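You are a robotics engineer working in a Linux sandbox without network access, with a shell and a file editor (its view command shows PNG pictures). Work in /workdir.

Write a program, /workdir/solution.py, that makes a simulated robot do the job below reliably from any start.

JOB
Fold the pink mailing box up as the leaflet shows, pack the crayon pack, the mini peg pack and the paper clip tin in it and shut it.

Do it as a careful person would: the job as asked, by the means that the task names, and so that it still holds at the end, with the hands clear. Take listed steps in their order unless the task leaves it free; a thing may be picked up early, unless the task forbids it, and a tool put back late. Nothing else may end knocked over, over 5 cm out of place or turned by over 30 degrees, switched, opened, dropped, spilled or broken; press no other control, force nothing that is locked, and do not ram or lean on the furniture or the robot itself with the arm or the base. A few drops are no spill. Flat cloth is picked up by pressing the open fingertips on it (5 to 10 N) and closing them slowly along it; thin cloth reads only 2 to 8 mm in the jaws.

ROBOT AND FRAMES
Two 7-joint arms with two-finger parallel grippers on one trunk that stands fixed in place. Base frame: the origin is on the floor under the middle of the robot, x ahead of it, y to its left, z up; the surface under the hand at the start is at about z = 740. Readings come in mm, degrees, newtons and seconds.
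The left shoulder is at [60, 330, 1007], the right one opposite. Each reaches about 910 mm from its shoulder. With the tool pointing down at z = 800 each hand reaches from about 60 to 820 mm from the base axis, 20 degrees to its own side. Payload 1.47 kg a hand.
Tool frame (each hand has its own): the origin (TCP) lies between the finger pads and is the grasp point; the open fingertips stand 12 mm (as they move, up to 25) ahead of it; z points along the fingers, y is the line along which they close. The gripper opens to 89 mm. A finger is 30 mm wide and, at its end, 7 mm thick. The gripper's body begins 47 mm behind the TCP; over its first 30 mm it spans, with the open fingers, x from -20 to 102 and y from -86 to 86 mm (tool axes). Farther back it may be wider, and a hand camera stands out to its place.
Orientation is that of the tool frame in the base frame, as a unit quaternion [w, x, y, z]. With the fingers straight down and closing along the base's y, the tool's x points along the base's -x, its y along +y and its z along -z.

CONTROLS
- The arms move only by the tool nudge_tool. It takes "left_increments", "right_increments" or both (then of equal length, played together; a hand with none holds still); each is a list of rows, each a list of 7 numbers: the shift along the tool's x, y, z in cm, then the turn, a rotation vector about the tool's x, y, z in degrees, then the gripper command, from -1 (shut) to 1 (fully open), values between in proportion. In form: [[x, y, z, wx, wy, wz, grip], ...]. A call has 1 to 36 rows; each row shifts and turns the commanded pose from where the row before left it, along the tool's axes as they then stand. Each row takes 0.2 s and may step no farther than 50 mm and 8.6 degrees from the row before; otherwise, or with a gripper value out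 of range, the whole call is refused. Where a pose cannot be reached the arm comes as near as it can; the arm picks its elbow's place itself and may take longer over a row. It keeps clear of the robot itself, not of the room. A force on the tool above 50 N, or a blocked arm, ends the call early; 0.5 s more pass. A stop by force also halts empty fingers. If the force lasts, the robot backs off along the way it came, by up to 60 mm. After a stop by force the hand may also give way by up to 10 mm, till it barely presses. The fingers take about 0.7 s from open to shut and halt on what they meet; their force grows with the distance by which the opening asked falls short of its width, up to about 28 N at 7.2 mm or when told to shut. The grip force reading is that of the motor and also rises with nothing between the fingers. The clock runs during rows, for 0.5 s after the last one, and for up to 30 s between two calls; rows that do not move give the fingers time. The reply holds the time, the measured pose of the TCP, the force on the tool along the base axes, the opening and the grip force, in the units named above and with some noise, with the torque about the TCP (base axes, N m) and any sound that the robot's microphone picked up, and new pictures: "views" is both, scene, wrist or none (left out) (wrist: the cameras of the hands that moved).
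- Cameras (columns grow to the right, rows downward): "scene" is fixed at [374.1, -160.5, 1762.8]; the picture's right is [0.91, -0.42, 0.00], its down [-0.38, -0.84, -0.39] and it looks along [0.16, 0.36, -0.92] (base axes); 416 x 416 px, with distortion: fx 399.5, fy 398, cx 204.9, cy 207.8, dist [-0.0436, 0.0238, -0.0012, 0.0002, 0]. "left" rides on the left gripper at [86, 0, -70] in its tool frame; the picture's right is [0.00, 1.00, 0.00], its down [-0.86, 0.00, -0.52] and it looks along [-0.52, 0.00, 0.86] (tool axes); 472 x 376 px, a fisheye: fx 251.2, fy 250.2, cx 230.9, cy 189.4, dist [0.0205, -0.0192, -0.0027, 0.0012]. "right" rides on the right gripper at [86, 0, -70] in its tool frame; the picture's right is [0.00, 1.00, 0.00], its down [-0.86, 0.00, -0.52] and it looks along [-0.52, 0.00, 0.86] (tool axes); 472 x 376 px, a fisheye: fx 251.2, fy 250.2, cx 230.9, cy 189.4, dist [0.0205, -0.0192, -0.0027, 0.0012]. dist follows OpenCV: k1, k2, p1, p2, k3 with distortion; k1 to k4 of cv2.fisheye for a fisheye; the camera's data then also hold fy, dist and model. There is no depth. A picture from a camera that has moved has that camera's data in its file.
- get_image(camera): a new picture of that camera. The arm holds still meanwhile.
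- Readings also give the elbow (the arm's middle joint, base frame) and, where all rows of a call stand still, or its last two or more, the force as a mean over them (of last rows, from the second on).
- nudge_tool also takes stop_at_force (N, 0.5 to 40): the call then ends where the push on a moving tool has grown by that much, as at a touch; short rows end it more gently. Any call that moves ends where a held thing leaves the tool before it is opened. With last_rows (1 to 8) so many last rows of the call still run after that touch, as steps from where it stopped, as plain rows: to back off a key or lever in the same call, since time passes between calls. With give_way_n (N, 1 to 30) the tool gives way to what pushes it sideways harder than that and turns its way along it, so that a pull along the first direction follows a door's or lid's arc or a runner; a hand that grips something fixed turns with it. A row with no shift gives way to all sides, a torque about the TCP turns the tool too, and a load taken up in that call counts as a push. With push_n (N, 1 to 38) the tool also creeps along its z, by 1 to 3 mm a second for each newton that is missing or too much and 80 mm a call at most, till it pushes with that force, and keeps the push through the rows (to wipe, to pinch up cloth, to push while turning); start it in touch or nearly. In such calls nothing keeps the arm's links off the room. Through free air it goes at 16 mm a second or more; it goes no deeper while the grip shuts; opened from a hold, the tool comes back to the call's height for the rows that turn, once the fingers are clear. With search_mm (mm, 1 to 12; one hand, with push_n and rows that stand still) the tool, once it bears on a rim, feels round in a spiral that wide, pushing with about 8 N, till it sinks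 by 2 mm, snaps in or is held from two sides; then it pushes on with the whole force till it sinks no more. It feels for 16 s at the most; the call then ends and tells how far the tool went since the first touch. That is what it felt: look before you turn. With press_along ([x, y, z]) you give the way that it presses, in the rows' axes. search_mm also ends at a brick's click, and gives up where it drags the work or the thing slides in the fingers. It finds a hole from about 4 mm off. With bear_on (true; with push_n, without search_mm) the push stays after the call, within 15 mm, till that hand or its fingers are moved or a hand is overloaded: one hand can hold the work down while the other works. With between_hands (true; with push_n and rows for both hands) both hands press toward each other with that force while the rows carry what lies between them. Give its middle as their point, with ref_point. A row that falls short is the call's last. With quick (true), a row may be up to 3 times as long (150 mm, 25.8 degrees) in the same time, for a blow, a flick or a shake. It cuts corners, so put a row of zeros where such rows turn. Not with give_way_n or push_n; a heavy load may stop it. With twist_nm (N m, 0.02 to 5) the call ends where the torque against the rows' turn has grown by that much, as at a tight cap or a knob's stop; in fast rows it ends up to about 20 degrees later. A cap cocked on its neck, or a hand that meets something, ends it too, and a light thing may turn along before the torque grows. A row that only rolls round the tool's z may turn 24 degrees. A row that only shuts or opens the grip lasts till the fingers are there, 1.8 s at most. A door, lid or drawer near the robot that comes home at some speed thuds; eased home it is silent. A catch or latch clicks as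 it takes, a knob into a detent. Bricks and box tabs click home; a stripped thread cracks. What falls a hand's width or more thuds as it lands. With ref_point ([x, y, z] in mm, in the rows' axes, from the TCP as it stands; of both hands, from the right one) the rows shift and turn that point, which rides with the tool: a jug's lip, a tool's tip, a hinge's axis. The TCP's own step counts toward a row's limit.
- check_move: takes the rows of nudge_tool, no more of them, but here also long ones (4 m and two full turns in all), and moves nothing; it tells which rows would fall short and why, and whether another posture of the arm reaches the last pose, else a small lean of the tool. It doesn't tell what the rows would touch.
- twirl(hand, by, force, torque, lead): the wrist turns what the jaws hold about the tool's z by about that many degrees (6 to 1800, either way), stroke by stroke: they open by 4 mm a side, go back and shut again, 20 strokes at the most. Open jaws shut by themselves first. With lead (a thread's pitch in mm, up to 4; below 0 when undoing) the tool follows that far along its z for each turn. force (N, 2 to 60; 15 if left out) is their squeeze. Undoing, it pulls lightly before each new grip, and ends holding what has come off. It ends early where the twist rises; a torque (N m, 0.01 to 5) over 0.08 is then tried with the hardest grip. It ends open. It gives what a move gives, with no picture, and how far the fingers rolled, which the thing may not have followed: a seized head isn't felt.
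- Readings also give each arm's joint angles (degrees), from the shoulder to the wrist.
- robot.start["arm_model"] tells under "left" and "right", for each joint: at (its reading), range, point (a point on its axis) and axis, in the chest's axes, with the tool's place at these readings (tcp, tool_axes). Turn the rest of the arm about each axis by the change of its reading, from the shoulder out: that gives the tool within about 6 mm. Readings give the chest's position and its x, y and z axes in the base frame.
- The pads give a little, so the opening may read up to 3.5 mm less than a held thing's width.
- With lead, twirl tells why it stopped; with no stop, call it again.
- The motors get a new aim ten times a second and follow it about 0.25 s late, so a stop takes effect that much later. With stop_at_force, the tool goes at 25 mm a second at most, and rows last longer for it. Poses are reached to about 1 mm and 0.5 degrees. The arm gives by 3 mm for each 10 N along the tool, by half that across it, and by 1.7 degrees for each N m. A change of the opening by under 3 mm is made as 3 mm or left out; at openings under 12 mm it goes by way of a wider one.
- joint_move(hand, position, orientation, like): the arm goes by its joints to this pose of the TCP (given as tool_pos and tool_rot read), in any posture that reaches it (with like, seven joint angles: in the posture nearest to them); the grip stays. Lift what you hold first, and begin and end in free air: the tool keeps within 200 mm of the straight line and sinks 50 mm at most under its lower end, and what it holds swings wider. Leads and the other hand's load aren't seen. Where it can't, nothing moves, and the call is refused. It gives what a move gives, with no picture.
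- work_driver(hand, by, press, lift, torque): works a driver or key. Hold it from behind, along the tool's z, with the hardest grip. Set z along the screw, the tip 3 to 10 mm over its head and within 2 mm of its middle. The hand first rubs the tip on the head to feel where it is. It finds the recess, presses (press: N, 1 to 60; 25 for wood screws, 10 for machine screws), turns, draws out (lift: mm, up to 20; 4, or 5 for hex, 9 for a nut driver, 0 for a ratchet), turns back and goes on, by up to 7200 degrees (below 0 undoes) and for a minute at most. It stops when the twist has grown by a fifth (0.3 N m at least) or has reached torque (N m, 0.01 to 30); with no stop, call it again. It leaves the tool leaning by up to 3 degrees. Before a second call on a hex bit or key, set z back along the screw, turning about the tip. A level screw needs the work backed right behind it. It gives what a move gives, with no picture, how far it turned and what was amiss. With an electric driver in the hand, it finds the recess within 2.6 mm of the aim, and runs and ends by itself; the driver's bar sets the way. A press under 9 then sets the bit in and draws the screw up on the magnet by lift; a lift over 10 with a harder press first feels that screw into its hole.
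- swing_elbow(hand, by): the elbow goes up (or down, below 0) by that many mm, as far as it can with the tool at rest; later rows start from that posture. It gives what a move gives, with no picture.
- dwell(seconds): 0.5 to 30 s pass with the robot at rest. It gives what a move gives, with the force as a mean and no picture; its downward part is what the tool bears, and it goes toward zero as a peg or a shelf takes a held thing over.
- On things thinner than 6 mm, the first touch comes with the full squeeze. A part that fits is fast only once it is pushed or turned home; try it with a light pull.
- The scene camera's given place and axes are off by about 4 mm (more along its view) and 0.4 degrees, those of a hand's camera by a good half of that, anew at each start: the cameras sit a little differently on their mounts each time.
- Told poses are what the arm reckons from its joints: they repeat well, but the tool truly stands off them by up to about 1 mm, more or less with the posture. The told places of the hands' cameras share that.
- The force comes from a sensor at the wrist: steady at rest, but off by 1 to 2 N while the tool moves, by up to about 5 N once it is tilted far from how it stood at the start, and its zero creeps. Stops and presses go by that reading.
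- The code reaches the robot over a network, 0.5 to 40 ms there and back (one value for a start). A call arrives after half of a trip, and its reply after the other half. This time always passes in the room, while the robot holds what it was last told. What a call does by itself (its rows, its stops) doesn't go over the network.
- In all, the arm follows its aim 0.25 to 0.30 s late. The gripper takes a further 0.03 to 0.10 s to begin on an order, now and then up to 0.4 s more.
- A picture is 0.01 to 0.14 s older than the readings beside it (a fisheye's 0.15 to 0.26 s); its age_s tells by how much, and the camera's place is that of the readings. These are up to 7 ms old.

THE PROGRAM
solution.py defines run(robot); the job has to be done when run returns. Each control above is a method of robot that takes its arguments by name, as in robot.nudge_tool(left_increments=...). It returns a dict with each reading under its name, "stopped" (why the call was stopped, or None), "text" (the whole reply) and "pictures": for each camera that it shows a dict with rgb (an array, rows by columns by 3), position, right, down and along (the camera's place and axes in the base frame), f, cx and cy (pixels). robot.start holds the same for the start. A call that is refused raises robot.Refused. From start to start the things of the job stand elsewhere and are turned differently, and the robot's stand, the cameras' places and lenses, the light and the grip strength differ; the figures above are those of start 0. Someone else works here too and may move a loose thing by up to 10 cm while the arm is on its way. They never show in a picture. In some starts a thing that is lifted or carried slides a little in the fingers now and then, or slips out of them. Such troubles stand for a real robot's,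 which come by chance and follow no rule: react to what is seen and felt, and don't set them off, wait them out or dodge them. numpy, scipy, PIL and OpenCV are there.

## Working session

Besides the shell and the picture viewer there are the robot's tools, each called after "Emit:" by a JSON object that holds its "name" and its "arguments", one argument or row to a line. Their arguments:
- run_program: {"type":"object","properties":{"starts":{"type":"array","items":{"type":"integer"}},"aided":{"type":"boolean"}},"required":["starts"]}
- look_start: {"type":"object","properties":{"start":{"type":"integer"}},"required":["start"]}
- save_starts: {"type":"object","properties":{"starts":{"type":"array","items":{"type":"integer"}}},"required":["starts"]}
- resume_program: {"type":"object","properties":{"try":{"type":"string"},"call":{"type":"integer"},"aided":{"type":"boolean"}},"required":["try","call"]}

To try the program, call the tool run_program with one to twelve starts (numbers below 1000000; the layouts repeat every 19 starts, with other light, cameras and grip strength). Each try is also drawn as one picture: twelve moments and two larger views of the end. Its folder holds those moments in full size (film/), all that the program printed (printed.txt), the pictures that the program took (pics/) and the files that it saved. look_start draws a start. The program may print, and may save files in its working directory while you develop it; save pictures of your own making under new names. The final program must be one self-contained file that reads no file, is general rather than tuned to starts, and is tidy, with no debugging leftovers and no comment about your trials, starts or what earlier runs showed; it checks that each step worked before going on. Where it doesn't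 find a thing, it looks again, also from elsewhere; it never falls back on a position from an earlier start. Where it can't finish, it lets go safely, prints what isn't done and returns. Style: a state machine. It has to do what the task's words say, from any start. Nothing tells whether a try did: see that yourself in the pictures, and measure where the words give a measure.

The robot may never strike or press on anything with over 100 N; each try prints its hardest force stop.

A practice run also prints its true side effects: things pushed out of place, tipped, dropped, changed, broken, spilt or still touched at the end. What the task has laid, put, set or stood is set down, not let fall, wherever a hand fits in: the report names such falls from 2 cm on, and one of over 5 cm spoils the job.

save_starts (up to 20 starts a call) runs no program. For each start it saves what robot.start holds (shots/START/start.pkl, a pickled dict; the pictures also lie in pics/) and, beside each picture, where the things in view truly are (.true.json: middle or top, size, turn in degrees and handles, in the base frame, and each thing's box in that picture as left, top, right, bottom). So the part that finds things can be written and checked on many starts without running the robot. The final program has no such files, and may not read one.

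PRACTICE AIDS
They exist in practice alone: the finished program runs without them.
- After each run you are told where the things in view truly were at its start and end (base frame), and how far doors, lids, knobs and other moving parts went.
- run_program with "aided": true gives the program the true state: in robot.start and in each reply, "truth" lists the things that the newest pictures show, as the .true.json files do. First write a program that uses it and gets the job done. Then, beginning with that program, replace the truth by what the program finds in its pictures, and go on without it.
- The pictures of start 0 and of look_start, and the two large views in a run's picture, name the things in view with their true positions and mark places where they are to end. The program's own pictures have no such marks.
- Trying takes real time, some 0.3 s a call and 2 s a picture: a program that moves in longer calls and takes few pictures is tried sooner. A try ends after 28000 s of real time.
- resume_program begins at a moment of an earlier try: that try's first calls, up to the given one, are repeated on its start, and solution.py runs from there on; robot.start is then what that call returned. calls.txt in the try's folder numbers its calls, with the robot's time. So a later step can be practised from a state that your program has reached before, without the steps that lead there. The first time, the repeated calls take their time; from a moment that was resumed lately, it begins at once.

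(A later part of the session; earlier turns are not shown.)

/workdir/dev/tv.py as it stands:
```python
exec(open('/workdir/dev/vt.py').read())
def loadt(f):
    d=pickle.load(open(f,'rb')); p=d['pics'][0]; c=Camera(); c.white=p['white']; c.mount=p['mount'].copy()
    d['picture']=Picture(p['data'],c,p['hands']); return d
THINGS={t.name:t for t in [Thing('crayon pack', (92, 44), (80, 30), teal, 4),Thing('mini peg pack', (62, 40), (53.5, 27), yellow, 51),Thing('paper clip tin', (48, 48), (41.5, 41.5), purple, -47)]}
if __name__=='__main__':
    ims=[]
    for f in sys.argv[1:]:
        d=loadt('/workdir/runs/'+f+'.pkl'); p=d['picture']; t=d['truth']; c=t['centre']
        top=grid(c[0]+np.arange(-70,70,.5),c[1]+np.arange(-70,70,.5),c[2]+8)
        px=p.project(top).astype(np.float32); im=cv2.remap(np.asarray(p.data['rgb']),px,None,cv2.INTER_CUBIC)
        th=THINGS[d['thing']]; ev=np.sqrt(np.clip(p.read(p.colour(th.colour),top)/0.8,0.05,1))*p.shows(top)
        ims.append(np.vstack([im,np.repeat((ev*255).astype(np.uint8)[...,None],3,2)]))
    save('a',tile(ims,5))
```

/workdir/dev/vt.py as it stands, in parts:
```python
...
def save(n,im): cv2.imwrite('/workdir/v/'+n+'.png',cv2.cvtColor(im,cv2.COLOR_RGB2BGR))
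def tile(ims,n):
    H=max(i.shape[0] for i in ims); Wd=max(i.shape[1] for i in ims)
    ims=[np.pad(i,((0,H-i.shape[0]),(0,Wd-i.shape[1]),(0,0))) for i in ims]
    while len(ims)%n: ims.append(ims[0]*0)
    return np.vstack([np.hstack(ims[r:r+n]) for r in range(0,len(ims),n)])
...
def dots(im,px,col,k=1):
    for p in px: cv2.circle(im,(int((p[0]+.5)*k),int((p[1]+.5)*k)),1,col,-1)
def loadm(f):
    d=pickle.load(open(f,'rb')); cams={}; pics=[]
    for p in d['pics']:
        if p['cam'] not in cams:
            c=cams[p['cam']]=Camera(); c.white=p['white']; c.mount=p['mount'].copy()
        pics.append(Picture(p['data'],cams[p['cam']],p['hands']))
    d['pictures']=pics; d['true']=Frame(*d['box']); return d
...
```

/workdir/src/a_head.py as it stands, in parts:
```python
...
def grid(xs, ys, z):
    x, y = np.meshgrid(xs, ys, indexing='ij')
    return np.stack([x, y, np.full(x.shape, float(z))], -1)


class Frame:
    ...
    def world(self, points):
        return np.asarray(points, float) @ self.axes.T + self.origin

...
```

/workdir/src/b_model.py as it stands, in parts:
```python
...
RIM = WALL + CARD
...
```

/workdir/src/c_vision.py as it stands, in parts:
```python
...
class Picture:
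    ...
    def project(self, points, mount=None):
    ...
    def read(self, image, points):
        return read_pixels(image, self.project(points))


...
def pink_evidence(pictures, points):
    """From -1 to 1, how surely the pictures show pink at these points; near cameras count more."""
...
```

Emit:
{"name": "run_program", "arguments": {
  "starts": [1,2,4,5,6,7],
  "aided": true
}}

```text
start 1: the program ran to its end; ended at 767 s after 370 calls; force stops 0; side effects: none; picture: runs/066_start1/film.png
truly, at the start (base frame, mm): pink mailing box middle [503.0, 45.0, 741.0], turned 84.0 degrees; crayon pack middle [651.0, -227.0, 748.0], turned 111.0 degrees; pink mailing box inside top [501.0, 45.0, 743.0], turned 84.0 degrees; mini peg pack middle [633.0, 335.0, 748.0], turned -12.0 degrees; paper clip tin middle [834.0, -315.0, 748.0], turned -79.0 degrees; pink mailing box right front ear middle [607.0, 147.0, 741.0], turned to -0.0 degrees (shut 90.0, open 0.0); pink mailing box right side middle [515.0, 157.0, 741.0], turned to -0.0 degrees (shut 90.0, open 0.0); box leaflet middle [817.0, 74.0, 873.0], turned -82.0 degrees; pink mailing box front wall middle [596.0, 35.0, 741.0], turned to -0.0 degrees (shut 90.0, open 0.0); pink mailing box wall top middle [625.0, 32.0, 741.0], turned to -0.0 degrees (shut 90.0, open 0.0); pink mailing box right back ear middle [423.0, 167.0, 741.0], turned to 0.0 degrees (shut 90.0, open 0.0); pink mailing box inner wall middle [655.0, 28.0, 741.0], turned to -0.0 degrees (shut 90.0, open 0.0); pink mailing box back wall middle [410.0, 55.0, 741.0], turned to -0.0 degrees (shut 90.0, open 0.0); pink mailing box right lid wing middle [331.0, 166.0, 741.0], turned to 0.0 degrees (shut 90.0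, open 0.0); pink mailing box left front ear middle [583.0, -77.0, 741.0], turned to -0.0 degrees (shut 90.0, open 0.0); pink mailing box left back ear middle [399.0, -58.0, 741.0], turned to 0.0 degrees (shut 90.0, open 0.0)
truly, at the end (base frame, mm): pink mailing box middle [478.0, -53.0, 741.0], turned -1.0 degrees; pink mailing box wall top middle [476.0, -117.0, 795.0], turned to 77.9 degrees (shut 90.0, open 0.0); pink mailing box front wall middle [476.0, -120.0, 768.0], turned to 89.6 degrees (shut 90.0, open 0.0); pink mailing box inner wall middle [476.0, -113.0, 770.0], turned to 101.1 degrees (shut 90.0, open 0.0); pink mailing box lid flap middle [477.0, -108.0, 772.0], turned to 87.0 degrees (shut 90.0, open 0.0); pink mailing box right front ear middle [534.0, -118.0, 768.0], turned to 89.6 degrees (shut 90.0, open 0.0); pink mailing box lid middle [478.0, -46.0, 794.0], turned to 92.7 degrees (shut 90.0, open 0.0); pink mailing box left side middle [391.0, -51.0, 768.0], turned to 90.6 degrees (shut 90.0, open 0.0); pink mailing box right lid wing middle [559.0, -50.0, 774.0], turned to 91.8 degrees (shut 90.0, open 0.0); pink mailing box right side middle [564.0, -55.0, 768.0], turned to 89.3 degrees (shut 90.0, open 0.0); pink mailing box back wall middle [479.0, 15.0, 768.0], turned to 87.6 degrees (shut 90.0, open 0.0); pink mailing box right back ear middle [536.0, 9.0, 768.0], turned to 89.5 degrees (shut 90.0, open 0.0)
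truly, parts that move: pink mailing box right front ear turns from 90 (shut) to 0 (open) degrees: -0 at the start, -1.8 to 146.1 on the way, 89.6 at the end; pink mailing box right side turns from 90 (shut) to 0 (open) degrees: -0 at the start, -0 to 135.2 on the way, 89.3 at the end; pink mailing box front wall turns from 90 (shut) to 0 (open) degrees: -0 at the start, -0.1 to 91.2 on the way, 89.6 at the end; pink mailing box wall top turns from 90 (shut) to 0 (open) degrees: -0 at the start, -0 to 80.8 on the way, 77.9 at the end; pink mailing box right back ear turns from 90 (shut) to 0 (open) degrees: 0 at the start, -1.8 to 155.9 on the way, 89.5 at the end; pink mailing box inner wall turns from 90 (shut) to 0 (open) degrees: -0 at the start, -0 to 139.4 on the way, 101.1 at the end; pink mailing box back wall turns from 90 (shut) to 0 (open) degrees: -0 at the start, -1.4 to 90.5 on the way, 87.6 at the end; pink mailing box right lid wing turns from 90 (shut) to 0 (open) degrees: 0 at the start, 0 to 158.2 on the way, 91.8 at the end
The box is folded, packed and shut.
370 END finish t=767 S+=89 S-=91 FE+=90 FE-=90 BE+=90 BE-=90 W+=92 W-=92 F=87 L=93 BW=88 FW=90 WT=78 IW=101

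start 2: the program ran to its end; ended at 799 s after 380 calls; force stops 0; side effects: none; picture: runs/066_start2/film.png
truly, at the start (base frame, mm): pink mailing box middle [573.0, 132.0, 741.0], turned 7.0 degrees; crayon pack middle [728.0, -230.0, 748.0], turned -30.0 degrees; pink mailing box inside top [573.0, 134.0, 743.0], turned 7.0 degrees; mini peg pack middle [802.0, 112.0, 748.0], turned 176.0 degrees; paper clip tin middle [769.0, -43.0, 748.0], turned 158.0 degrees; pink mailing box left back ear middle [449.0, 210.0, 741.0], turned to 0.0 degrees (shut 90.0, open 0.0); pink mailing box left side middle [461.0, 118.0, 741.0], turned to -0.0 degrees (shut 90.0, open 0.0); pink mailing box left front ear middle [472.0, 26.0, 741.0], turned to -0.0 degrees (shut 90.0, open 0.0); pink mailing box left lid wing middle [449.0, 303.0, 741.0], turned to 0.0 degrees (shut 90.0, open 0.0); pink mailing box back wall middle [561.0, 225.0, 741.0], turned to -0.0 degrees (shut 90.0, open 0.0); pink mailing box inner wall middle [592.0, -19.0, 741.0], turned to -0.0 degrees (shut 90.0, open 0.0); pink mailing box wall top middle [588.0, 10.0, 741.0], turned to -0.0 degrees (shut 90.0, open 0.0); pink mailing box front wall middle [584.0, 40.0, 741.0], turned to -0.0 degrees (shut 90.0, open 0.0); pink mailing box lid middle [550.0, 312.0, 741.0], turned to -0.0 degrees (shut 90.0, open 0.0); pink mailing box right back ear middle [674.0, 238.0, 741.0], turned to 0.0 degrees (shut 90.0, open 0.0); pink mailing box right side middle [685.0, 146.0, 741.0], turned to -0.0 degrees (shut 90.0, open 0.0)
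truly, at the end (base frame, mm): pink mailing box middle [474.0, -54.0, 741.0], turned -2.0 degrees; pink mailing box wall top middle [472.0, -118.0, 795.0], turned to 78.7 degrees (shut 90.0, open 0.0); pink mailing box front wall middle [472.0, -121.0, 768.0], turned to 89.6 degrees (shut 90.0, open 0.0); pink mailing box lid flap middle [472.0, -109.0, 770.0], turned to 86.4 degrees (shut 90.0, open 0.0); pink mailing box right front ear middle [529.0, -119.0, 768.0], turned to 89.6 degrees (shut 90.0, open 0.0); pink mailing box lid middle [474.0, -47.0, 793.0], turned to 93.4 degrees (shut 90.0, open 0.0); pink mailing box left side middle [387.0, -52.0, 768.0], turned to 89.7 degrees (shut 90.0, open 0.0); pink mailing box left lid wing middle [393.0, -48.0, 774.0], turned to 92.3 degrees (shut 90.0, open 0.0); pink mailing box right lid wing middle [555.0, -52.0, 774.0], turned to 92.8 degrees (shut 90.0, open 0.0); pink mailing box right side middle [560.0, -57.0, 768.0], turned to 90.1 degrees (shut 90.0, open 0.0); pink mailing box back wall middle [476.0, 13.0, 768.0], turned to 87.7 degrees (shut 90.0, open 0.0); pink mailing box right back ear middle [533.0, 8.0, 768.0], turned to 89.5 degrees (shut 90.0, open 0.0)
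truly, parts that move: pink mailing box left back ear turns from 90 (shut) to 0 (open) degrees: 0 at the start, -0.7 to 158.4 on the way, 89.5 at the end; pink mailing box left side turns from 90 (shut) to 0 (open) degrees: -0 at the start, -0 to 134.6 on the way, 89.7 at the end; pink mailing box left front ear turns from 90 (shut) to 0 (open) degrees: -0 at the start, -0.7 to 147.3 on the way, 89.6 at the end; pink mailing box left lid wing turns from 90 (shut) to 0 (open) degrees: 0 at the start, 0 to 158.8 on the way, 92.3 at the end; pink mailing box back wall turns from 90 (shut) to 0 (open) degrees: -0 at the start, -1.5 to 90.5 on the way, 87.7 at the end; pink mailing box inner wall turns from 90 (shut) to 0 (open) degrees: -0 at the start, -0 to 139.5 on the way, 100.4 at the end; pink mailing box wall top turns from 90 (shut) to 0 (open) degrees: -0 at the start, -0 to 80.6 on the way, 78.7 at the end; pink mailing box front wall turns from 90 (shut) to 0 (open) degrees: -0 at the start, -0.1 to 91.6 on the way, 89.6 at the end
The box is folded, packed and shut.
380 END finish t=798 S+=90 S-=90 FE+=90 FE-=90 BE+=90 BE-=90 W+=93 W-=92 F=86 L=93 BW=88 FW=90 WT=79 IW=100

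start 4: the program ran to its end; ended at 941 s after 479 calls; force stops 0; side effects: none; picture: runs/066_start4/film.png
truly, at the start (base frame, mm): pink mailing box middle [529.0, 113.0, 741.0], turned 58.0 degrees; crayon pack middle [619.0, -254.0, 748.0], turned -44.0 degrees; pink mailing box inside top [527.0, 114.0, 743.0], turned 58.0 degrees; mini peg pack middle [781.0, 269.0, 748.0], turned -28.0 degrees; paper clip tin middle [505.0, -256.0, 748.0], turned 33.0 degrees; pink mailing box back wall middle [449.0, 162.0, 741.0], turned to -0.0 degrees (shut 90.0, open 0.0); pink mailing box lid middle [374.0, 208.0, 741.0], turned to -0.0 degrees (shut 90.0, open 0.0); pink mailing box left back ear middle [391.0, 65.0, 741.0], turned to 0.0 degrees (shut 90.0, open 0.0); pink mailing box left lid wing middle [318.0, 123.0, 741.0], turned to 0.0 degrees (shut 90.0, open 0.0); pink mailing box right back ear middle [509.0, 258.0, 741.0], turned to 0.0 degrees (shut 90.0, open 0.0); pink mailing box right lid wing middle [425.0, 296.0, 741.0], turned to 0.0 degrees (shut 90.0, open 0.0); pink mailing box left side middle [469.0, 16.0, 741.0], turned to -0.0 degrees (shut 90.0, open 0.0); pink mailing box right side middle [588.0, 209.0, 741.0], turned to -0.0 degrees (shut 90.0, open 0.0); pink mailing box lid flap middle [303.0, 251.0, 741.0], turned to 0.0 degrees (shut 90.0, open 0.0); pink mailing box front wall middle [608.0, 64.0, 741.0], turned to -0.0 degrees (shut 90.0, open 0.0); pink mailing box left front ear middle [548.0, -32.0, 741.0], turned to -0.0 degrees (shut 90.0, open 0.0)
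truly, at the end (base frame, mm): pink mailing box middle [481.0, -55.0, 741.0], turned -1.0 degrees; pink mailing box wall top middle [480.0, -118.0, 795.0], turned to 77.8 degrees (shut 90.0, open 0.0); pink mailing box front wall middle [480.0, -121.0, 768.0], turned to 89.6 degrees (shut 90.0, open 0.0); pink mailing box inner wall middle [480.0, -114.0, 770.0], turned to 101.3 degrees (shut 90.0, open 0.0); pink mailing box right front ear middle [537.0, -119.0, 768.0], turned to 89.6 degrees (shut 90.0, open 0.0); pink mailing box lid middle [481.0, -48.0, 793.0], turned to 94.0 degrees (shut 90.0, open 0.0); pink mailing box left side middle [395.0, -53.0, 768.0], turned to 90.9 degrees (shut 90.0, open 0.0); pink mailing box right lid wing middle [562.0, -51.0, 773.0], turned to 91.9 degrees (shut 90.0, open 0.0); pink mailing box right side middle [568.0, -56.0, 768.0], turned to 89.6 degrees (shut 90.0, open 0.0); pink mailing box back wall middle [482.0, 13.0, 768.0], turned to 87.7 degrees (shut 90.0, open 0.0); pink mailing box right back ear middle [539.0, 8.0, 768.0], turned to 89.5 degrees (shut 90.0, open 0.0)
truly, parts that move: pink mailing box back wall turns from 90 (shut) to 0 (open) degrees: -0 at the start, -1.3 to 90.5 on the way, 87.7 at the end; pink mailing box lid turns from 90 (shut) to 0 (open) degrees: -0 at the start, -0.4 to 94.1 on the way, 94 at the end; pink mailing box left back ear turns from 90 (shut) to 0 (open) degrees: 0 at the start, -4.6 to 156.9 on the way, 89.5 at the end; pink mailing box left lid wing turns from 90 (shut) to 0 (open) degrees: 0 at the start, 0 to 157.9 on the way, 92 at the end; pink mailing box right back ear turns from 90 (shut) to 0 (open) degrees: 0 at the start, -3.1 to 156.3 on the way, 89.5 at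 the end; pink mailing box right lid wing turns from 90 (shut) to 0 (open) degrees: 0 at the start, 0 to 158.4 on the way, 91.9 at the end; pink mailing box left side turns from 90 (shut) to 0 (open) degrees: -0 at the start, -0 to 136.9 on the way, 90.9 at the end; pink mailing box right side turns from 90 (shut) to 0 (open) degrees: -0 at the start, -0 to 136.1 on the way, 89.6 at the end
Could not shut the lid: the lid stays ajar.
Could not shut the lid: the lid stays ajar.
The box is folded, packed and shut.
479 END finish t=941 S+=90 S-=91 FE+=90 FE-=90 BE+=90 BE-=90 W+=92 W-=92 F=86 L=94 BW=88 FW=90 WT=78 IW=101

start 5: the program ran to its end; ended at 785 s after 385 calls; force stops 0; side effects: none; picture: runs/066_start5/film.png
truly, at the start (base frame, mm): pink mailing box middle [603.0, 44.0, 741.0], turned 75.0 degrees; crayon pack middle [783.0, -307.0, 748.0], turned -25.0 degrees; pink mailing box inside top [602.0, 44.0, 743.0], turned 75.0 degrees; mini peg pack middle [622.0, 288.0, 748.0], turned -5.0 degrees; paper clip tin middle [566.0, -181.0, 748.0], turned -94.0 degrees; pink mailing box left back ear middle [485.0, -42.0, 741.0], turned to 0.0 degrees (shut 90.0, open 0.0); pink mailing box left lid wing middle [399.0, -7.0, 741.0], turned to 0.0 degrees (shut 90.0, open 0.0); pink mailing box left side middle [574.0, -65.0, 741.0], turned to -0.0 degrees (shut 90.0, open 0.0); pink mailing box right lid wing middle [451.0, 189.0, 741.0], turned to 0.0 degrees (shut 90.0, open 0.0); pink mailing box lid middle [428.0, 90.0, 741.0], turned to -0.0 degrees (shut 90.0, open 0.0); pink mailing box lid flap middle [347.0, 112.0, 741.0], turned to 0.0 degrees (shut 90.0, open 0.0); pink mailing box right back ear middle [543.0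, 177.0, 741.0], turned to 0.0 degrees (shut 90.0, open 0.0); pink mailing box back wall middle [513.0, 68.0, 741.0], turned to -0.0 degrees (shut 90.0, open 0.0); pink mailing box left front ear middle [664.0, -89.0, 741.0], turned to -0.0 degrees (shut 90.0, open 0.0); pink mailing box right side middle [632.0, 153.0, 741.0], turned to -0.0 degrees (shut 90.0, open 0.0); pink mailing box front wall middle [693.0, 20.0, 741.0], turned to -0.0 degrees (shut 90.0, open 0.0)
truly, at the end (base frame, mm): pink mailing box middle [481.0, -54.0, 741.0], turned 1.0 degrees; pink mailing box wall top middle [482.0, -117.0, 795.0], turned to 88.7 degrees (shut 90.0, open 0.0); pink mailing box front wall middle [483.0, -121.0, 768.0], turned to 89.5 degrees (shut 90.0, open 0.0); pink mailing box lid flap middle [482.0, -109.0, 767.0], turned to 84.7 degrees (shut 90.0, open 0.0); pink mailing box right front ear middle [540.0, -116.0, 768.0], turned to 89.6 degrees (shut 90.0, open 0.0); pink mailing box lid middle [481.0, -47.0, 791.0], turned to 95.0 degrees (shut 90.0, open 0.0); pink mailing box left side middle [395.0, -55.0, 768.0], turned to 90.8 degrees (shut 90.0, open 0.0); pink mailing box right lid wing middle [562.0, -47.0, 772.0], turned to 94.3 degrees (shut 90.0, open 0.0); pink mailing box right side middle [568.0, -52.0, 768.0], turned to 90.2 degrees (shut 90.0, open 0.0); pink mailing box back wall middle [480.0, 14.0, 768.0], turned to 87.8 degrees (shut 90.0, open 0.0); pink mailing box right back ear middle [537.0, 11.0, 768.0], turned to 89.5 degrees (shut 90.0, open 0.0)
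truly, parts that move: pink mailing box left back ear turns from 90 (shut) to 0 (open) degrees: 0 at the start, -0.9 to 158.9 on the way, 89.5 at the end; pink mailing box left lid wing turns from 90 (shut) to 0 (open) degrees: 0 at the start, 0 to 157.8 on the way, 92 at the end; pink mailing box left side turns from 90 (shut) to 0 (open) degrees: -0 at the start, -0 to 134.7 on the way, 90.8 at the end; pink mailing box right lid wing turns from 90 (shut) to 0 (open) degrees: 0 at the start, 0 to 162.5 on the way, 94.3 at the end; pink mailing box lid turns from 90 (shut) to 0 (open) degrees: -0 at the start, -0.5 to 95 on the way, 95 at the end; pink mailing box lid flap turns from 90 (shut) to 0 (open) degrees: 0 at the start, 0 to 109.7 on the way, 84.7 at the end; pink mailing box right back ear turns from 90 (shut) to 0 (open) degrees: 0 at the start, -3.5 to 155.3 on the way, 89.5 at the end; pink mailing box back wall turns from 90 (shut) to 0 (open) degrees: -0 at the start, -1.7 to 90.5 on the way, 87.8 at the end
The box is folded, packed and shut.
385 END finish t=785 S+=90 S-=91 FE+=90 FE-=90 BE+=90 BE-=90 W+=94 W-=92 F=85 L=95 BW=88 FW=90 WT=89 IW=91

start 6: the program ran to its end; ended at 803 s after 392 calls; force stops 1, the hardest at 50 N; side effects: none; picture: runs/066_start6/film.png
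truly, at the start (base frame, mm): pink mailing box middle [471.0, 188.0, 741.0], turned 137.0 degrees; crayon pack middle [665.0, -104.0, 748.0], turned 10.0 degrees; pink mailing box inside top [470.0, 187.0, 743.0], turned 137.0 degrees; mini peg pack middle [512.0, 443.0, 748.0], turned 64.0 degrees; paper clip tin middle [594.0, -291.0, 748.0], turned -118.0 degrees; pink mailing box right front ear middle [452.0, 333.0, 741.0], turned to -0.0 degrees (shut 90.0, open 0.0); pink mailing box inner wall middle [576.0, 300.0, 741.0], turned to -0.0 degrees (shut 90.0, open 0.0); pink mailing box wall top middle [555.0, 278.0, 741.0], turned to -0.0 degrees (shut 90.0, open 0.0); pink mailing box front wall middle [535.0, 256.0, 741.0], turned to -0.0 degrees (shut 90.0, open 0.0); pink mailing box right side middle [389.0, 266.0, 741.0], turned to -0.0 degrees (shut 90.0, open 0.0); pink mailing box left lid wing middle [419.0, -16.0, 741.0], turned to 0.0 degrees (shut 90.0, open 0.0); pink mailing box lid flap middle [290.0, -5.0, 741.0], turned to 0.0 degrees (shut 90.0, open 0.0); pink mailing box lid middle [347.0, 56.0, 741.0], turned to -0.0 degrees (shut 90.0, open 0.0); pink mailing box left back ear middle [490.0, 44.0, 741.0], turned to 0.0 degrees (shut 90.0, open 0.0); pink mailing box left front ear middle [617.0, 179.0, 741.0], turned to -0.0 degrees (shut 90.0, open 0.0); pink mailing box right back ear middle [325.0, 198.0, 741.0], turned to 0.0 degrees (shut 90.0, open 0.0)
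truly, at the end (base frame, mm): pink mailing box middle [480.0, -48.0, 741.0], turned -1.0 degrees; pink mailing box wall top middle [478.0, -111.0, 795.0], turned to 77.7 degrees (shut 90.0, open 0.0); pink mailing box front wall middle [478.0, -115.0, 768.0], turned to 89.6 degrees (shut 90.0, open 0.0); pink mailing box inner wall middle [478.0, -108.0, 770.0], turned to 101.3 degrees (shut 90.0, open 0.0); pink mailing box lid flap middle [478.0, -103.0, 771.0], turned to 86.7 degrees (shut 90.0, open 0.0); pink mailing box right front ear middle [535.0, -113.0, 768.0], turned to 89.6 degrees (shut 90.0, open 0.0); pink mailing box lid middle [480.0, -41.0, 794.0], turned to 93.1 degrees (shut 90.0, open 0.0); pink mailing box left side middle [393.0, -46.0, 768.0], turned to 89.4 degrees (shut 90.0, open 0.0); pink mailing box right lid wing middle [561.0, -46.0, 774.0], turned to 93.3 degrees (shut 90.0, open 0.0); pink mailing box right side middle [566.0, -50.0, 768.0], turned to 90.4 degrees (shut 90.0, open 0.0); pink mailing box back wall middle [481.0, 20.0, 768.0], turned to 87.7 degrees (shut 90.0, open 0.0); pink mailing box right back ear middle [538.0, 14.0, 768.0], turned to 89.5 degrees (shut 90.0, open 0.0)
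truly, parts that move: pink mailing box right front ear turns from 90 (shut) to 0 (open) degrees: -0 at the start, -2.3 to 147.6 on the way, 89.6 at the end; pink mailing box inner wall turns from 90 (shut) to 0 (open) degrees: -0 at the start, -0 to 140.7 on the way, 101.3 at the end; pink mailing box wall top turns from 90 (shut) to 0 (open) degrees: -0 at the start, -0.8 to 80.5 on the way, 77.7 at the end; pink mailing box front wall turns from 90 (shut) to 0 (open) degrees: -0 at the start, -0.1 to 90.6 on the way, 89.6 at the end; pink mailing box right side turns from 90 (shut) to 0 (open) degrees: -0 at the start, -0 to 135.6 on the way, 90.4 at the end; pink mailing box left lid wing turns from 90 (shut) to 0 (open) degrees: 0 at the start, 0 to 158.9 on the way, 92.4 at the end; pink mailing box lid flap turns from 90 (shut) to 0 (open) degrees: 0 at the start, 0 to 106.6 on the way, 86.7 at the end; pink mailing box lid turns from 90 (shut) to 0 (open) degrees: -0 at the start, -0.2 to 93.1 on the way, 93.1 at the end
140     STOP stopped in row 4 (right hand): the force on the tool passed its limit at 50 N (the readings are from after the
Could not fold the back ears in: stopped in row 4 (right hand): the force on the tool passed its limit at 50 N (the readings are from after the stop); the commanded pose is now the measured one.
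The box is folded, packed and shut.
392 END finish t=802 S+=90 S-=89 FE+=90 FE-=90 BE+=90 BE-=90 W+=93 W-=92 F=87 L=93 BW=88 FW=90 WT=78 IW=101

start 7: the program ran to its end; ended at 774 s after 378 calls; force stops 0; side effects: none; picture: runs/066_start7/film.png
truly, at the start (base frame, mm): pink mailing box middle [611.0, 41.0, 741.0], turned 101.0 degrees; crayon pack middle [851.0, -145.0, 748.0], turned -114.0 degrees; pink mailing box inside top [610.0, 41.0, 743.0], turned 101.0 degrees; mini peg pack middle [691.0, 369.0, 748.0], turned -127.0 degrees; paper clip tin middle [720.0, -217.0, 748.0], turned -105.0 degrees; pink mailing box right back ear middle [499.0, 134.0, 741.0], turned to 0.0 degrees (shut 90.0, open 0.0); pink mailing box right side middle [589.0, 152.0, 741.0], turned to -0.0 degrees (shut 90.0, open 0.0); pink mailing box left lid wing middle [450.0, -94.0, 741.0], turned to 0.0 degrees (shut 90.0, open 0.0); pink mailing box right lid wing middle [411.0, 105.0, 741.0], turned to 0.0 degrees (shut 90.0, open 0.0); pink mailing box left back ear middle [542.0, -87.0, 741.0], turned to 0.0 degrees (shut 90.0, open 0.0); pink mailing box lid middle [433.0, 6.0, 741.0], turned to -0.0 degrees (shut 90.0, open 0.0); pink mailing box lid flap middle [352.0, -10.0, 741.0], turned to 0.0 degrees (shut 90.0, open 0.0); pink mailing box right front ear middle [680.0, 170.0, 741.0], turned to -0.0 degrees (shut 90.0, open 0.0); pink mailing box back wall middle [520.0, 23.0, 741.0], turned to -0.0 degrees (shut 90.0, open 0.0); pink mailing box left side middle [633.0, -70.0, 741.0], turned to -0.0 degrees (shut 90.0, open 0.0); pink mailing box front wall middle [703.0, 59.0, 741.0], turned to -0.0 degrees (shut 90.0, open 0.0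)
truly, at the end (base frame, mm): pink mailing box middle [503.0, -55.0, 741.0], turned -1.0 degrees; pink mailing box wall top middle [503.0, -119.0, 795.0], turned to 78.3 degrees (shut 90.0, open 0.0); pink mailing box front wall middle [503.0, -122.0, 768.0], turned to 89.6 degrees (shut 90.0, open 0.0); pink mailing box lid flap middle [503.0, -110.0, 770.0], turned to 86.6 degrees (shut 90.0, open 0.0); pink mailing box right front ear middle [560.0, -119.0, 768.0], turned to 89.6 degrees (shut 90.0, open 0.0); pink mailing box lid middle [503.0, -48.0, 793.0], turned to 93.2 degrees (shut 90.0, open 0.0); pink mailing box left side middle [417.0, -54.0, 768.0], turned to 90.6 degrees (shut 90.0, open 0.0); pink mailing box right lid wing middle [584.0, -51.0, 774.0], turned to 92.9 degrees (shut 90.0, open 0.0); pink mailing box right side middle [590.0, -56.0, 768.0], turned to 89.4 degrees (shut 90.0, open 0.0); pink mailing box back wall middle [504.0, 13.0, 768.0], turned to 87.7 degrees (shut 90.0, open 0.0); pink mailing box right back ear middle [561.0, 8.0, 768.0], turned to 89.7 degrees (shut 90.0, open 0.0)
truly, parts that move: pink mailing box right back ear turns from 90 (shut) to 0 (open) degrees: 0 at the start, -2.1 to 155.8 on the way, 89.7 at the end; pink mailing box right side turns from 90 (shut) to 0 (open) degrees: -0 at the start, -0 to 135.4 on the way, 89.4 at the end; pink mailing box left lid wing turns from 90 (shut) to 0 (open) degrees: 0 at the start, 0 to 158 on the way, 92.1 at the end; pink mailing box right lid wing turns from 90 (shut) to 0 (open) degrees: 0 at the start, 0 to 159.9 on the way, 92.9 at the end; pink mailing box left back ear turns from 90 (shut) to 0 (open) degrees: 0 at the start, -2.7 to 158.9 on the way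, 89.5 at the end; pink mailing box lid turns from 90 (shut) to 0 (open) degrees: -0 at the start, -0.4 to 93.2 on the way, 93.2 at the end; pink mailing box lid flap turns from 90 (shut) to 0 (open) degrees: 0 at the start, 0 to 109.3 on the way, 86.6 at the end; pink mailing box right front ear turns from 90 (shut) to 0 (open) degrees: -0 at the start, -2.1 to 147.9 on the way, 89.6 at the end
The box is folded, packed and shut.
378 END finish t=774 S+=89 S-=91 FE+=90 FE-=90 BE+=90 BE-=90 W+=93 W-=92 F=87 L=93 BW=88 FW=90 WT=78 IW=101
```

```bash
cd /workdir; sed -n '/== lower_lid/,$p' runs/066_start4/log.txt | cut -c1-190; echo; sed -n '/== fold_back_ears/,/== raise_front/p' runs/066_start6/log.txt | cut -c1-200; sed -n 133,142p runs/066_start6/calls.txt | cut -c1-200
```

```text
345 == lower_lid t=690 S+=89 S-=91 FE+=90 FE-=90 BE+=90 BE-=91 W+=93 W-=93 F=45 BW=32 FW=90 WT=78 IW=101
349  m28 err [-0.3 -0.1  0.3] moved [0.  0.3] -0.3 
355  m29 err [-0.7  0.4 -0.3] moved [0.2 0.1] -0.0 
359 == tuck_flap t=718 S+=89 S-=91 FE+=91 FE-=90 BE+=90 BE-=91 W+=93 W-=93 F=44 L=56 BW=90 FW=90 WT=78 IW=101
365  m30 err [0.  1.7 0.2] moved [5.9 0.8] 0.1 
372 == press_lid t=737 S+=89 S-=91 FE+=90 FE-=90 BE+=90 BE-=90 W+=93 W-=93 F=97 L=73 BW=88 FW=90 WT=78 IW=101
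382  m31 err [-0.8 -0.8  0.1] moved [5.4 0.7] 0.1 WT 82/78 
382 TROUBLE press_lid the lid stays ajar
382 == recover t=761 S+=89 S-=91 FE+=90 FE-=90 BE+=90 BE-=90 W+=92 W-=92 F=87 L=93 BW=88 FW=90 WT=78 IW=101
392  m32 err [ 0.5  0.8 -0.2] moved [0.1 0.7] -0.3 F 50/87 L 86/93 BW 89/88 WT 82/78 
392 == lower_lid t=774 S+=89 S-=91 FE+=90 FE-=90 BE+=90 BE-=90 W+=92 W-=92 F=87 L=93 BW=88 FW=90 WT=78 IW=101
397  m33 err [ 1.6 -0.2 -0.1] moved [-0.2 -0.7] 0.4 F 53/87 L 80/93 WT 82/78 
403  m34 err [ 0.   0.1 -0.1] moved [-1.9  0.2] -0.2 F 53/87 L 80/93 
407 == tuck_flap t=805 S+=89 S-=91 FE+=90 FE-=90 BE+=90 BE-=90 W+=92 W-=92 F=87 L=93 BW=88 FW=90 WT=78 IW=101
413  m35 err [0.4 0.3 0.1] moved [-0.6  0.5] 0.2 F 53/87 L 58/93 
420 == press_lid t=824 S+=89 S-=91 FE+=90 FE-=90 BE+=90 BE-=90 W+=92 W-=92 F=87 L=93 BW=88 FW=90 WT=78 IW=101
430  m36 err [ 0.6 -0.5  0.5] moved [-0.4 -0.4] -0.2 F 90/86 L 90/94 WT 82/78 
430 TROUBLE press_lid the lid stays ajar
430 == recover t=849 S+=90 S-=91 FE+=90 FE-=90 BE+=90 BE-=90 W+=92 W-=92 F=86 L=94 BW=88 FW=90 WT=78 IW=101
440  m37 err [ 0.4  0.5 -0.4] moved [-0.4  0.9] -0.4 F 59/86 L 86/94 BW 91/88 WT 82/78 
440 == lower_lid t=861 S+=90 S-=91 FE+=90 FE-=90 BE+=90 BE-=90 W+=92 W-=92 F=86 L=94 BW=88 FW=90 WT=78 IW=101
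445  m38 err [ 1.5 -0.2  0.3] moved [-0.4 -0.4] 0.3 F 59/86 L 85/94 WT 82/78 
451  m39 err [-0.   0.3 -0.2] moved [-1.4  0.2] -0.2 F 59/86 L 81/94 WT 82/78 
455 == tuck_flap t=893 S+=90 S-=91 FE+=90 FE-=90 BE+=90 BE-=90 W+=92 W-=92 F=86 L=94 BW=88 FW=90 WT=78 IW=101
461  m40 err [-0.2  1.1 -0.1] moved [-0.   0.1] 0.2 F 57/86 L 59/94 WT 82/78 
468 == press_lid t=913 S+=90 S-=91 FE+=90 FE-=90 BE+=90 BE-=90 W+=92 W-=92 F=86 L=94 BW=88 FW=90 WT=78 IW=101
478  m41 err [-0.1 -0.3  0.2] moved [ 0.2 -0.9] 0.2 F 90/86 WT 82/78 
478 == finish t=937 S+=90 S-=91 FE+=90 FE-=90 BE+=90 BE-=90 W+=92 W-=92 F=86 L=94 BW=88 FW=90 WT=78 IW=101
479 END finish t=941 S+=90 S-=91 FE+=90 FE-=90 BE+=90 BE-=90 W+=92 W-=92 F=86 L=94 BW=88 FW=90 WT=78 IW=101

134 == fold_back_ears t=293 S+=73 S-=73 FE+=85 FE-=86
140     STOP stopped in row 4 (right hand): the force on the tool passed its limit at 50 N (the readings are from after the
140 TROUBLE fold_back_ears stopped in row 4 (right hand): the force on the tool passed its limit at 50 N (the readings are from after the stop); the commanded pose is now the measured one
140 == recover t=304 S+=73 S-=73 FE+=85 FE-=86
150  m13 err [-1.   0.7 -0.1] moved [2.7 2.2] 0.1 
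150 == fold_back_ears t=316 S+=73 S-=73 FE+=85 FE-=86
158  m14 err [-0.6 -0.  -0.1] moved [0.3 0.5] 0.1 
165  m15 err [-0.6 -0.1 -0.1] moved [0.3 1.1] 0.2 BE+ 93/91 
172  m16 err [-0.4  0.3  0. ] moved [0.4 1.1] 0.1 BE- 92/92 
172 == raise_front t=375 S+=69 S-=68 FE+=85 FE-=85 BE+=91 BE-=92
133 293.6 s get_image
134 293.7 s get_image
135 296.0 s nudge_tool
136 299.4 s nudge_tool
137 301.3 s nudge_tool
138 302.1 s nudge_tool
139 303.5 s nudge_tool
140 304.7 s nudge_tool
141 305.5 s nudge_tool
142 307.6 s nudge_tool
```

```bash
cd /workdir && for s in 1 2 4 5 6 7; do echo "## $s"; sed -n '/== pack/,/== lower_lid/p' runs/066_start$s/log.txt | grep -E "look|held|TROUB" | sed -E 's/ +/ /g' | cut -c1-120 | head -14; done; cat dev/vt.py
```

```text
## 1
286 look crayon miss 4 score 0.55 err [1. 1.] 1 in box [183.8 178.8 8. ] tilt 0
291 held crayon off [2. 1.] drop -2 contrast 0.48 err [1. 0.3] 2 tilt 0
296 look crayon miss 4 score 0.53 err [1. 1.3] 1 in box [-4.7 3. 11. ] tilt 0
299 look mini p miss 4 score 0.60 err [-0.5 -2. ] 0 in box [-377.7 149.5 8. ] tilt 0
305 held mini p off [ 2. -2.] drop 2 contrast 0.43 err [-0. -1.7] -2 tilt 0
310 look mini p miss 1 score 0.48 err [-0. -1.7] 1 in box [-4.7 51. 11. ] tilt 0
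313 look paper miss 3 score 0.48 err [0.5 0.5] 0 in box [268.1 363.5 8. ] tilt 0
319 look paper miss 3 score 0.48 err [1. 1.] 0 in box [286.1 261.9 8. ] tilt 0
321 look paper miss 0 score 0.49 err [1. 1.] 0 in box [286.1 261.9 8. ] tilt 0
327 held paper off [-6. -0.1] drop 4 contrast 0.28 err [-4. 1.3] -4 tilt 0
332 look paper miss 4 score 0.34 err [-2. 2.3] 0 in box [ -2.8 -42. 19. ] tilt 21
## 2
290 look crayon miss 3 score 0.56 err [ 0. -1.5] 0 in box [177.2 261.7 8. ] tilt 0
295 held crayon off [-1. 1.] drop 0 contrast 0.47 err [-1.5 -2.2] 1 tilt 0
300 look crayon miss 4 score 0.51 err [-0.5 -1.2] 2 in box [-6.3 4.4 11. ] tilt 0
303 look mini p miss 8 score 0.54 err [0. 0.5] 0 in box [-167.1 324.1 8. ] tilt 0
309 look mini p miss 23 score 0.54 err [1. 1.] 0 in box [-185.4 242.5 8. ] tilt 0
311 look mini p miss 1 score 0.57 err [0. 0.] 0 in box [-185.4 242.5 8. ] tilt 0
316 held mini p off [-1. -0.] drop 0 contrast 0.42 err [0.5 0.2] 0 tilt 0
321 look mini p miss 1 score 0.55 err [0.5 0.2] 0 in box [-1.8 50.5 11. ] tilt 0
324 look paper miss 4 score 0.41 err [-0.5 -0.5] 0 in box [-11.1 296.4 8. ] tilt 0
330 look paper miss 1 score 0.44 err [-1. 0.] 0 in box [ 28.8 210.7 8. ] tilt 0
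332 look paper miss 1 score 0.48 err [-1. -1.] 0 in box [ 28.8 210.7 8. ] tilt 0
337 held paper off [-0.9 -2. ] drop 2 contrast 0.31 err [-1.4 -0.5] -2 tilt 0
342 look paper miss 2 score 0.54 err [-0.4 -0.5] 0 in box [ -4.6 -44.6 11. ] tilt 0
## 4
300 look crayon miss 2 score 0.56 err [-0.5 -1. ] 0 in box [206.5 146.7 8. ] tilt 0
305 held crayon off [-0. 2.] drop 0 contrast 0.50 err [-0.6 0.2] 0 tilt 0
310 look crayon miss 3 score 0.54 err [-0.6 -0.8] 1 in box [-2.8 5.6 11. ] tilt 0
313 look mini p miss 4 score 0.55 err [1. 0.] 0 in box [-319.6 298.4 8. ] tilt 0
319 look mini p miss 13 score 0.54 err [1. 1.] 0 in box [-333.6 248.1 8. ] tilt 0
321 look mini p miss 1 score 0.61 err [0. 0.] 0 in box [-333.6 248.1 8. ] tilt 0
327 held mini p off [0. 0.] drop 2 contrast 0.39 err [0.4 1.3] -2 tilt 0
332 look mini p miss 1 score 0.52 err [0.4 0.3] 1 in box [-2.7 50.6 11. ] tilt 0
335 look paper miss 1 score 0.49 err [-0.5 -1. ] 0 in box [254.6 37.7 8. ] tilt 0
340 held paper off [-2. 1.] drop 2 contrast 0.25 err [-2.6 0.2] -2 tilt 0
345 look paper miss 2 score 0.50 err [-0.6 1.2] 0 in box [ -1.8 -44.4 11. ] tilt 0
## 5
302 look crayon miss 5 score 0.52 err [-1.5 1.5] 1 in box [269.4 304. 8. ] tilt 0
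308 look crayon miss 7 score 0.53 err [-2. 1.] 0 in box [291.4 255.6 8. ] tilt 0
310 look crayon miss 0 score 0.56 err [-2. 1.] 0 in box [291.4 255.6 8. ] tilt 0
316 held crayon off [-2. 2.] drop 0 contrast 0.47 err [-2.2 0.6] -0 tilt 0
321 look crayon miss 3 score 0.49 err [-2.2 0.6] -1 in box [-3.3 8.2 11. ] tilt 0
324 look mini p miss 4 score 0.56 err [ 1. -1.5] 1 in box [-328.6 154.4 8. ] tilt 0
329 held mini p off [-0.1 -3. ] drop 2 contrast 0.40 err [-0.2 0.5] -1 tilt 0
334 look mini p miss 3 score 0.51 err [ 0.8 -0.5] 0 in box [-2.5 52.2 11. ] tilt 0
337 look paper miss 2 score 0.53 err [-1.5 1. ] 0 in box [189.3 143.5 8. ] tilt 0
342 held paper off [-1. 0.] drop 0 contrast 0.39 err [-2.2 -0.4] 1 tilt 0
347 look paper miss 1 score 0.48 err [-2.2 -0.4] 0 in box [ -3.3 -43.8 11. ] tilt 0
## 6
317 look crayon miss 3 score 0.52 err [1. 1.] 0 in box [180.1 222.7 8. ] tilt 0
322 held crayon off [-3. 0.9] drop 10 contrast 0.48 err [1.3 2. ] -2 tilt 2
327 look crayon miss 3 score 0.52 err [ 0.3 -1. ] 2 in box [-3. 2.7 11. ] tilt 0
330 look mini p miss 4 score 0.50 err [1.5 0. ] 0 in box [-487.6 19.5 8. ] tilt 0
336 held mini p off [-0.1 2. ] drop 2 contrast 0.38 err [-0.7 -0.3] -1 tilt 0
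341 look mini p miss 3 score 0.46 err [-1.7 -0.3] 1 in box [-3.3 51.7 11. ] tilt 0
344 look paper miss 1 score 0.52 err [1. 0.] 0 in box [243.9 121.4 8. ] tilt 0
349 held paper off [-9.1 1.8] drop 8 contrast 0.12 err [-6.6 2.4] -7 tilt 0
354 look paper miss 6 score 0.30 err [-0.6 1.4] 0 in box [ -1.8 -40.3 19. ] tilt 22
## 7
287 look crayon miss 6 score 0.44 err [ 1.5 -2. ] 0 in box [ 97.2 349.4 8. ] tilt 0
293 look crayon miss 1 score 0.44 err [ 0.3 -1.4] 0 in box [189.8 291.4 8. ] tilt 0
295 look crayon miss 0 score 0.49 err [ 0.3 -1.4] 0 in box [189.8 291.4 8. ] tilt 0
301 look crayon miss 4 score 0.48 err [ 1.4 -1.4] 0 in box [281.5 233.4 8. ] tilt 0
303 look crayon miss 1 score 0.53 err [ 1.4 -0.4] 0 in box [281.5 233.4 8. ] tilt 0
308 held crayon off [-0. 1.] drop 0 contrast 0.43 err [-0.2 -1. ] 0 tilt 0
313 look crayon miss 2 score 0.47 err [-0.2 -1. ] 0 in box [-3.9 3.2 11. ] tilt 0
316 look mini p miss 2 score 0.52 err [0. 0.] 1 in box [-415. 183.7 8. ] tilt 0
322 held mini p off [1. 3.] drop 2 contrast 0.38 err [-1.2 0.5] -1 tilt 0
327 look mini p miss 2 score 0.46 err [-1.2 0.5] 1 in box [-2.5 53.3 11. ] tilt 0
330 look paper miss 3 score 0.51 err [ 1. -1.] 0 in box [170.7 219.2 8. ] tilt 0
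335 held paper off [-4. -1.] drop 2 contrast 0.23 err [-2.2 -0.4] -3 tilt 0
340 look paper miss 4 score 0.51 err [ 0.8 -1.4] 0 in box [ -4.4 -43.8 11. ] tilt 0
import glob,json,time,pickle,sys,os
for f in ('a_head','b_model','c_vision','d_arms','e_plan','f_job'): exec(open('/workdir/src/%s.py'%f).read())
np.set_printoptions(precision=1,suppress=True,linewidth=200)
def loadd(f):
    p=json.load(open(f[:-4]+'.json')); p['rgb']=cv2.cvtColor(cv2.imread(f),cv2.COLOR_BGR2RGB); return p
def save(n,im): cv2.imwrite('/workdir/v/'+n+'.png',cv2.cvtColor(im,cv2.COLOR_RGB2BGR))
def tile(ims,n):
    H=max(i.shape[0] for i in ims); Wd=max(i.shape[1] for i in ims)
    ims=[np.pad(i,((0,H-i.shape[0]),(0,Wd-i.shape[1]),(0,0))) for i in ims]
    while len(ims)%n: ims.append(ims[0]*0)
    return np.vstack([np.hstack(ims[r:r+n]) for r in range(0,len(ims),n)])
def mkpic(f,cam,w=89):
    d=loadd(f); r,dn,al=(np.array(d[k]) for k in ('right','down','along'))
    z=-0.5195*dn+0.8545*al; z/=length(z); x=np.cross(r,z); R=np.array([x,r,z]).T
    return Picture(d,cam,[(np.array(d['position'])-R@vec(86,0,-70),R,w)])
def truth_frame(T):
    t=T['pink mailing box']; c=vec(*t['centre'][:2])
    ref={'right side':(0,86.5),'left side':(0,-86.5),'back wall':(-66.5,0),'front wall':(66.5,0),'lid':(-120,0),'lid flap':(-242,0),'wall top':(120,0),'inner wall':(126.5,0)}
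    P=[(ref[n],T[n]['pivot'][:2]) for n in ref if n in T]+[((0,0),c)]
    A=np.array([p[0] for p in P],float); Q=np.array([p[1] for p in P],float); a=A-A.mean(0); q=Q-Q.mean(0)
    th=np.degrees(np.arctan2((a[:,0]*q[:,1]-a[:,1]*q[:,0]).sum(),(a*q).sum()))
    c=Q.mean(0)-turn(th*EZ)[:2,:2]@A.mean(0); return Frame(*c,th)
def err(f,t): return np.r_[t.local(f.origin)[:2],wrap(f.angle-t.angle)]
def dots(im,px,col,k=1):
    for p in px: cv2.circle(im,(int((p[0]+.5)*k),int((p[1]+.5)*k)),1,col,-1)
def loadm(f):
    d=pickle.load(open(f,'rb')); cams={}; pics=[]
    for p in d['pics']:
        if p['cam'] not in cams:
            c=cams[p['cam']]=Camera(); c.white=p['white']; c.mount=p['mount'].copy()
        pics.append(Picture(p['data'],cams[p['cam']],p['hands']))
    d['pictures']=pics; d['true']=Frame(*d['box']); return d
def ab(n): return ''.join(w[0] for w in n.split()).upper() + (n[-2] if n[-1] == '1' else '')
def overlay(pic,frame,angles,search=4,k=2):
    im=cv2.resize(np.asarray(pic.data['rgb']),None,fx=k,fy=k,interpolation=cv2.INTER_CUBIC)
    pl=place_panels(frame,angles)
    o,f,px,n=card_edges(pic,pl,list(PANELS)); dots(im,px,(0,255,0),k)
    o,f,px,n=match_edges(pic,pl,list(PANELS),search); dots(im,px,(0,120,255),k)
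    return im
```

```bash
cd /workdir && cat > dev/lid2.py <<'EOF'
exec(open('/workdir/dev/vt.py').read())
ims=[]
for f in sys.argv[1:]:
    d=loadm(f); front,sidep=d['pictures']; box=d['true']
    pts=box.world(grid(np.arange(-55,51,5),[-78],RIM+13))
    ev=pink_evidence([sidep],pts); print(f,ev.ravel(),(ev>0.6).mean())
    im=cv2.resize(np.asarray(sidep.data['rgb']),None,fx=2,fy=2,interpolation=cv2.INTER_CUBIC); dots(im,sidep.project(pts).reshape(-1,2),(0,255,0),2)
    ims.append(im[100:600,200:750])
save('a',tile(ims,2))
EOF
python3 dev/lid2.py runs/066_start4/m31.pkl runs/066_start4/m41.pkl; cat dev/te.py; ls runs/066_start1/t*.pkl runs/066_start6/t*.pkl
```

```text
runs/066_start4/m31.pkl [ 0.7  0.6  0.7  0.5  0.5  0.7  0.6  0.5  0.7  0.5  0.5  0.5  0.6  0.6  0.6  0.5  0.1  0.1  0.1 -1.  -1.  -1. ] 0.3181818181818182
runs/066_start4/m41.pkl [-0.5 -0.5 -0.4 -0.5 -0.5 -0.5 -0.5 -0.4 -0.5 -0.3 -0.5 -0.4 -0.5 -0.5 -0.5 -0.5 -0.5 -0.4 -0.5 -0.5 -0.5 -0.5] 0.0
exec(open('/workdir/dev/tv.py').read().split("if __name__")[0])
from multiprocessing import Pool
def one(f):
    d=loadt(f); t=d['truth']
    if not t: return None
    th=THINGS[d['thing']]; held=d['height']>30; c=vec(*t['centre']); 
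    if held:
        hs=np.arange(4,-17,-2)+d['height']; fr,h,sc=fit_label(d['picture'],th,Frame(*d['around'][:2],t['yaw']),hs); dh=h-(c[2]+8-TABLE)
    else: fr,sc=find_thing(d['picture'],th,d['around'],d['span'],d['height']); dh=0; fr,_,s2=fit_label(d['picture'],th,fr,[d['height']]); sc=s2 if 'L' in sys.argv else sc
    return f.split('runs/')[1][:-4],th.name[:5],held,fr.origin[:2]-c[:2],0 if th.round else wrap(fr.angle-t['yaw'],180),sc,dh
if __name__=='__main__':
    fs=sorted(sum([glob.glob('/workdir/runs/'+p+'/t*.pkl') for p in sys.argv[1].split(',')],[]))
    R=[r for r in Pool(2).map(one,fs) if r]
    for held in (0,1):
        for n in ('crayo','mini ','paper'):
            rs=[r for r in R if r[1]==n and r[2]==held]
            if not rs: continue
            E=np.array([length(r[3]) for r in rs]); S=np.array([r[5] for r in rs])
            print(n,'held' if held else 'rest',len(rs),'err mean %.1f max %.1f'%(E.mean(),E.max()),'ang max %.0f'%max(abs(r[4]) for r in rs),'score %.2f..%.2f'%(S.min(),S.max()),'dh',[round(r[6]) for r in rs] if held else '')
            for r in rs:
                if length(r[3])>3: print('    ',r[0],r[3],'%.2f'%r[5],r[6])
runs/066_start1/t286.pkl
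runs/066_start1/t291.pkl
runs/066_start1/t296.pkl
runs/066_start1/t299.pkl
runs/066_start1/t305.pkl
runs/066_start1/t310.pkl
runs/066_start1/t313.pkl
runs/066_start1/t319.pkl
runs/066_start1/t321.pkl
runs/066_start1/t327.pkl
runs/066_start1/t332.pkl
runs/066_start6/t061.pkl
runs/066_start6/t066.pkl
runs/066_start6/t071.pkl
runs/066_start6/t317.pkl
runs/066_start6/t322.pkl
runs/066_start6/t327.pkl
runs/066_start6/t330.pkl
runs/066_start6/t336.pkl
runs/066_start6/t341.pkl
runs/066_start6/t344.pkl
runs/066_start6/t349.pkl
runs/066_start6/t354.pkl
```

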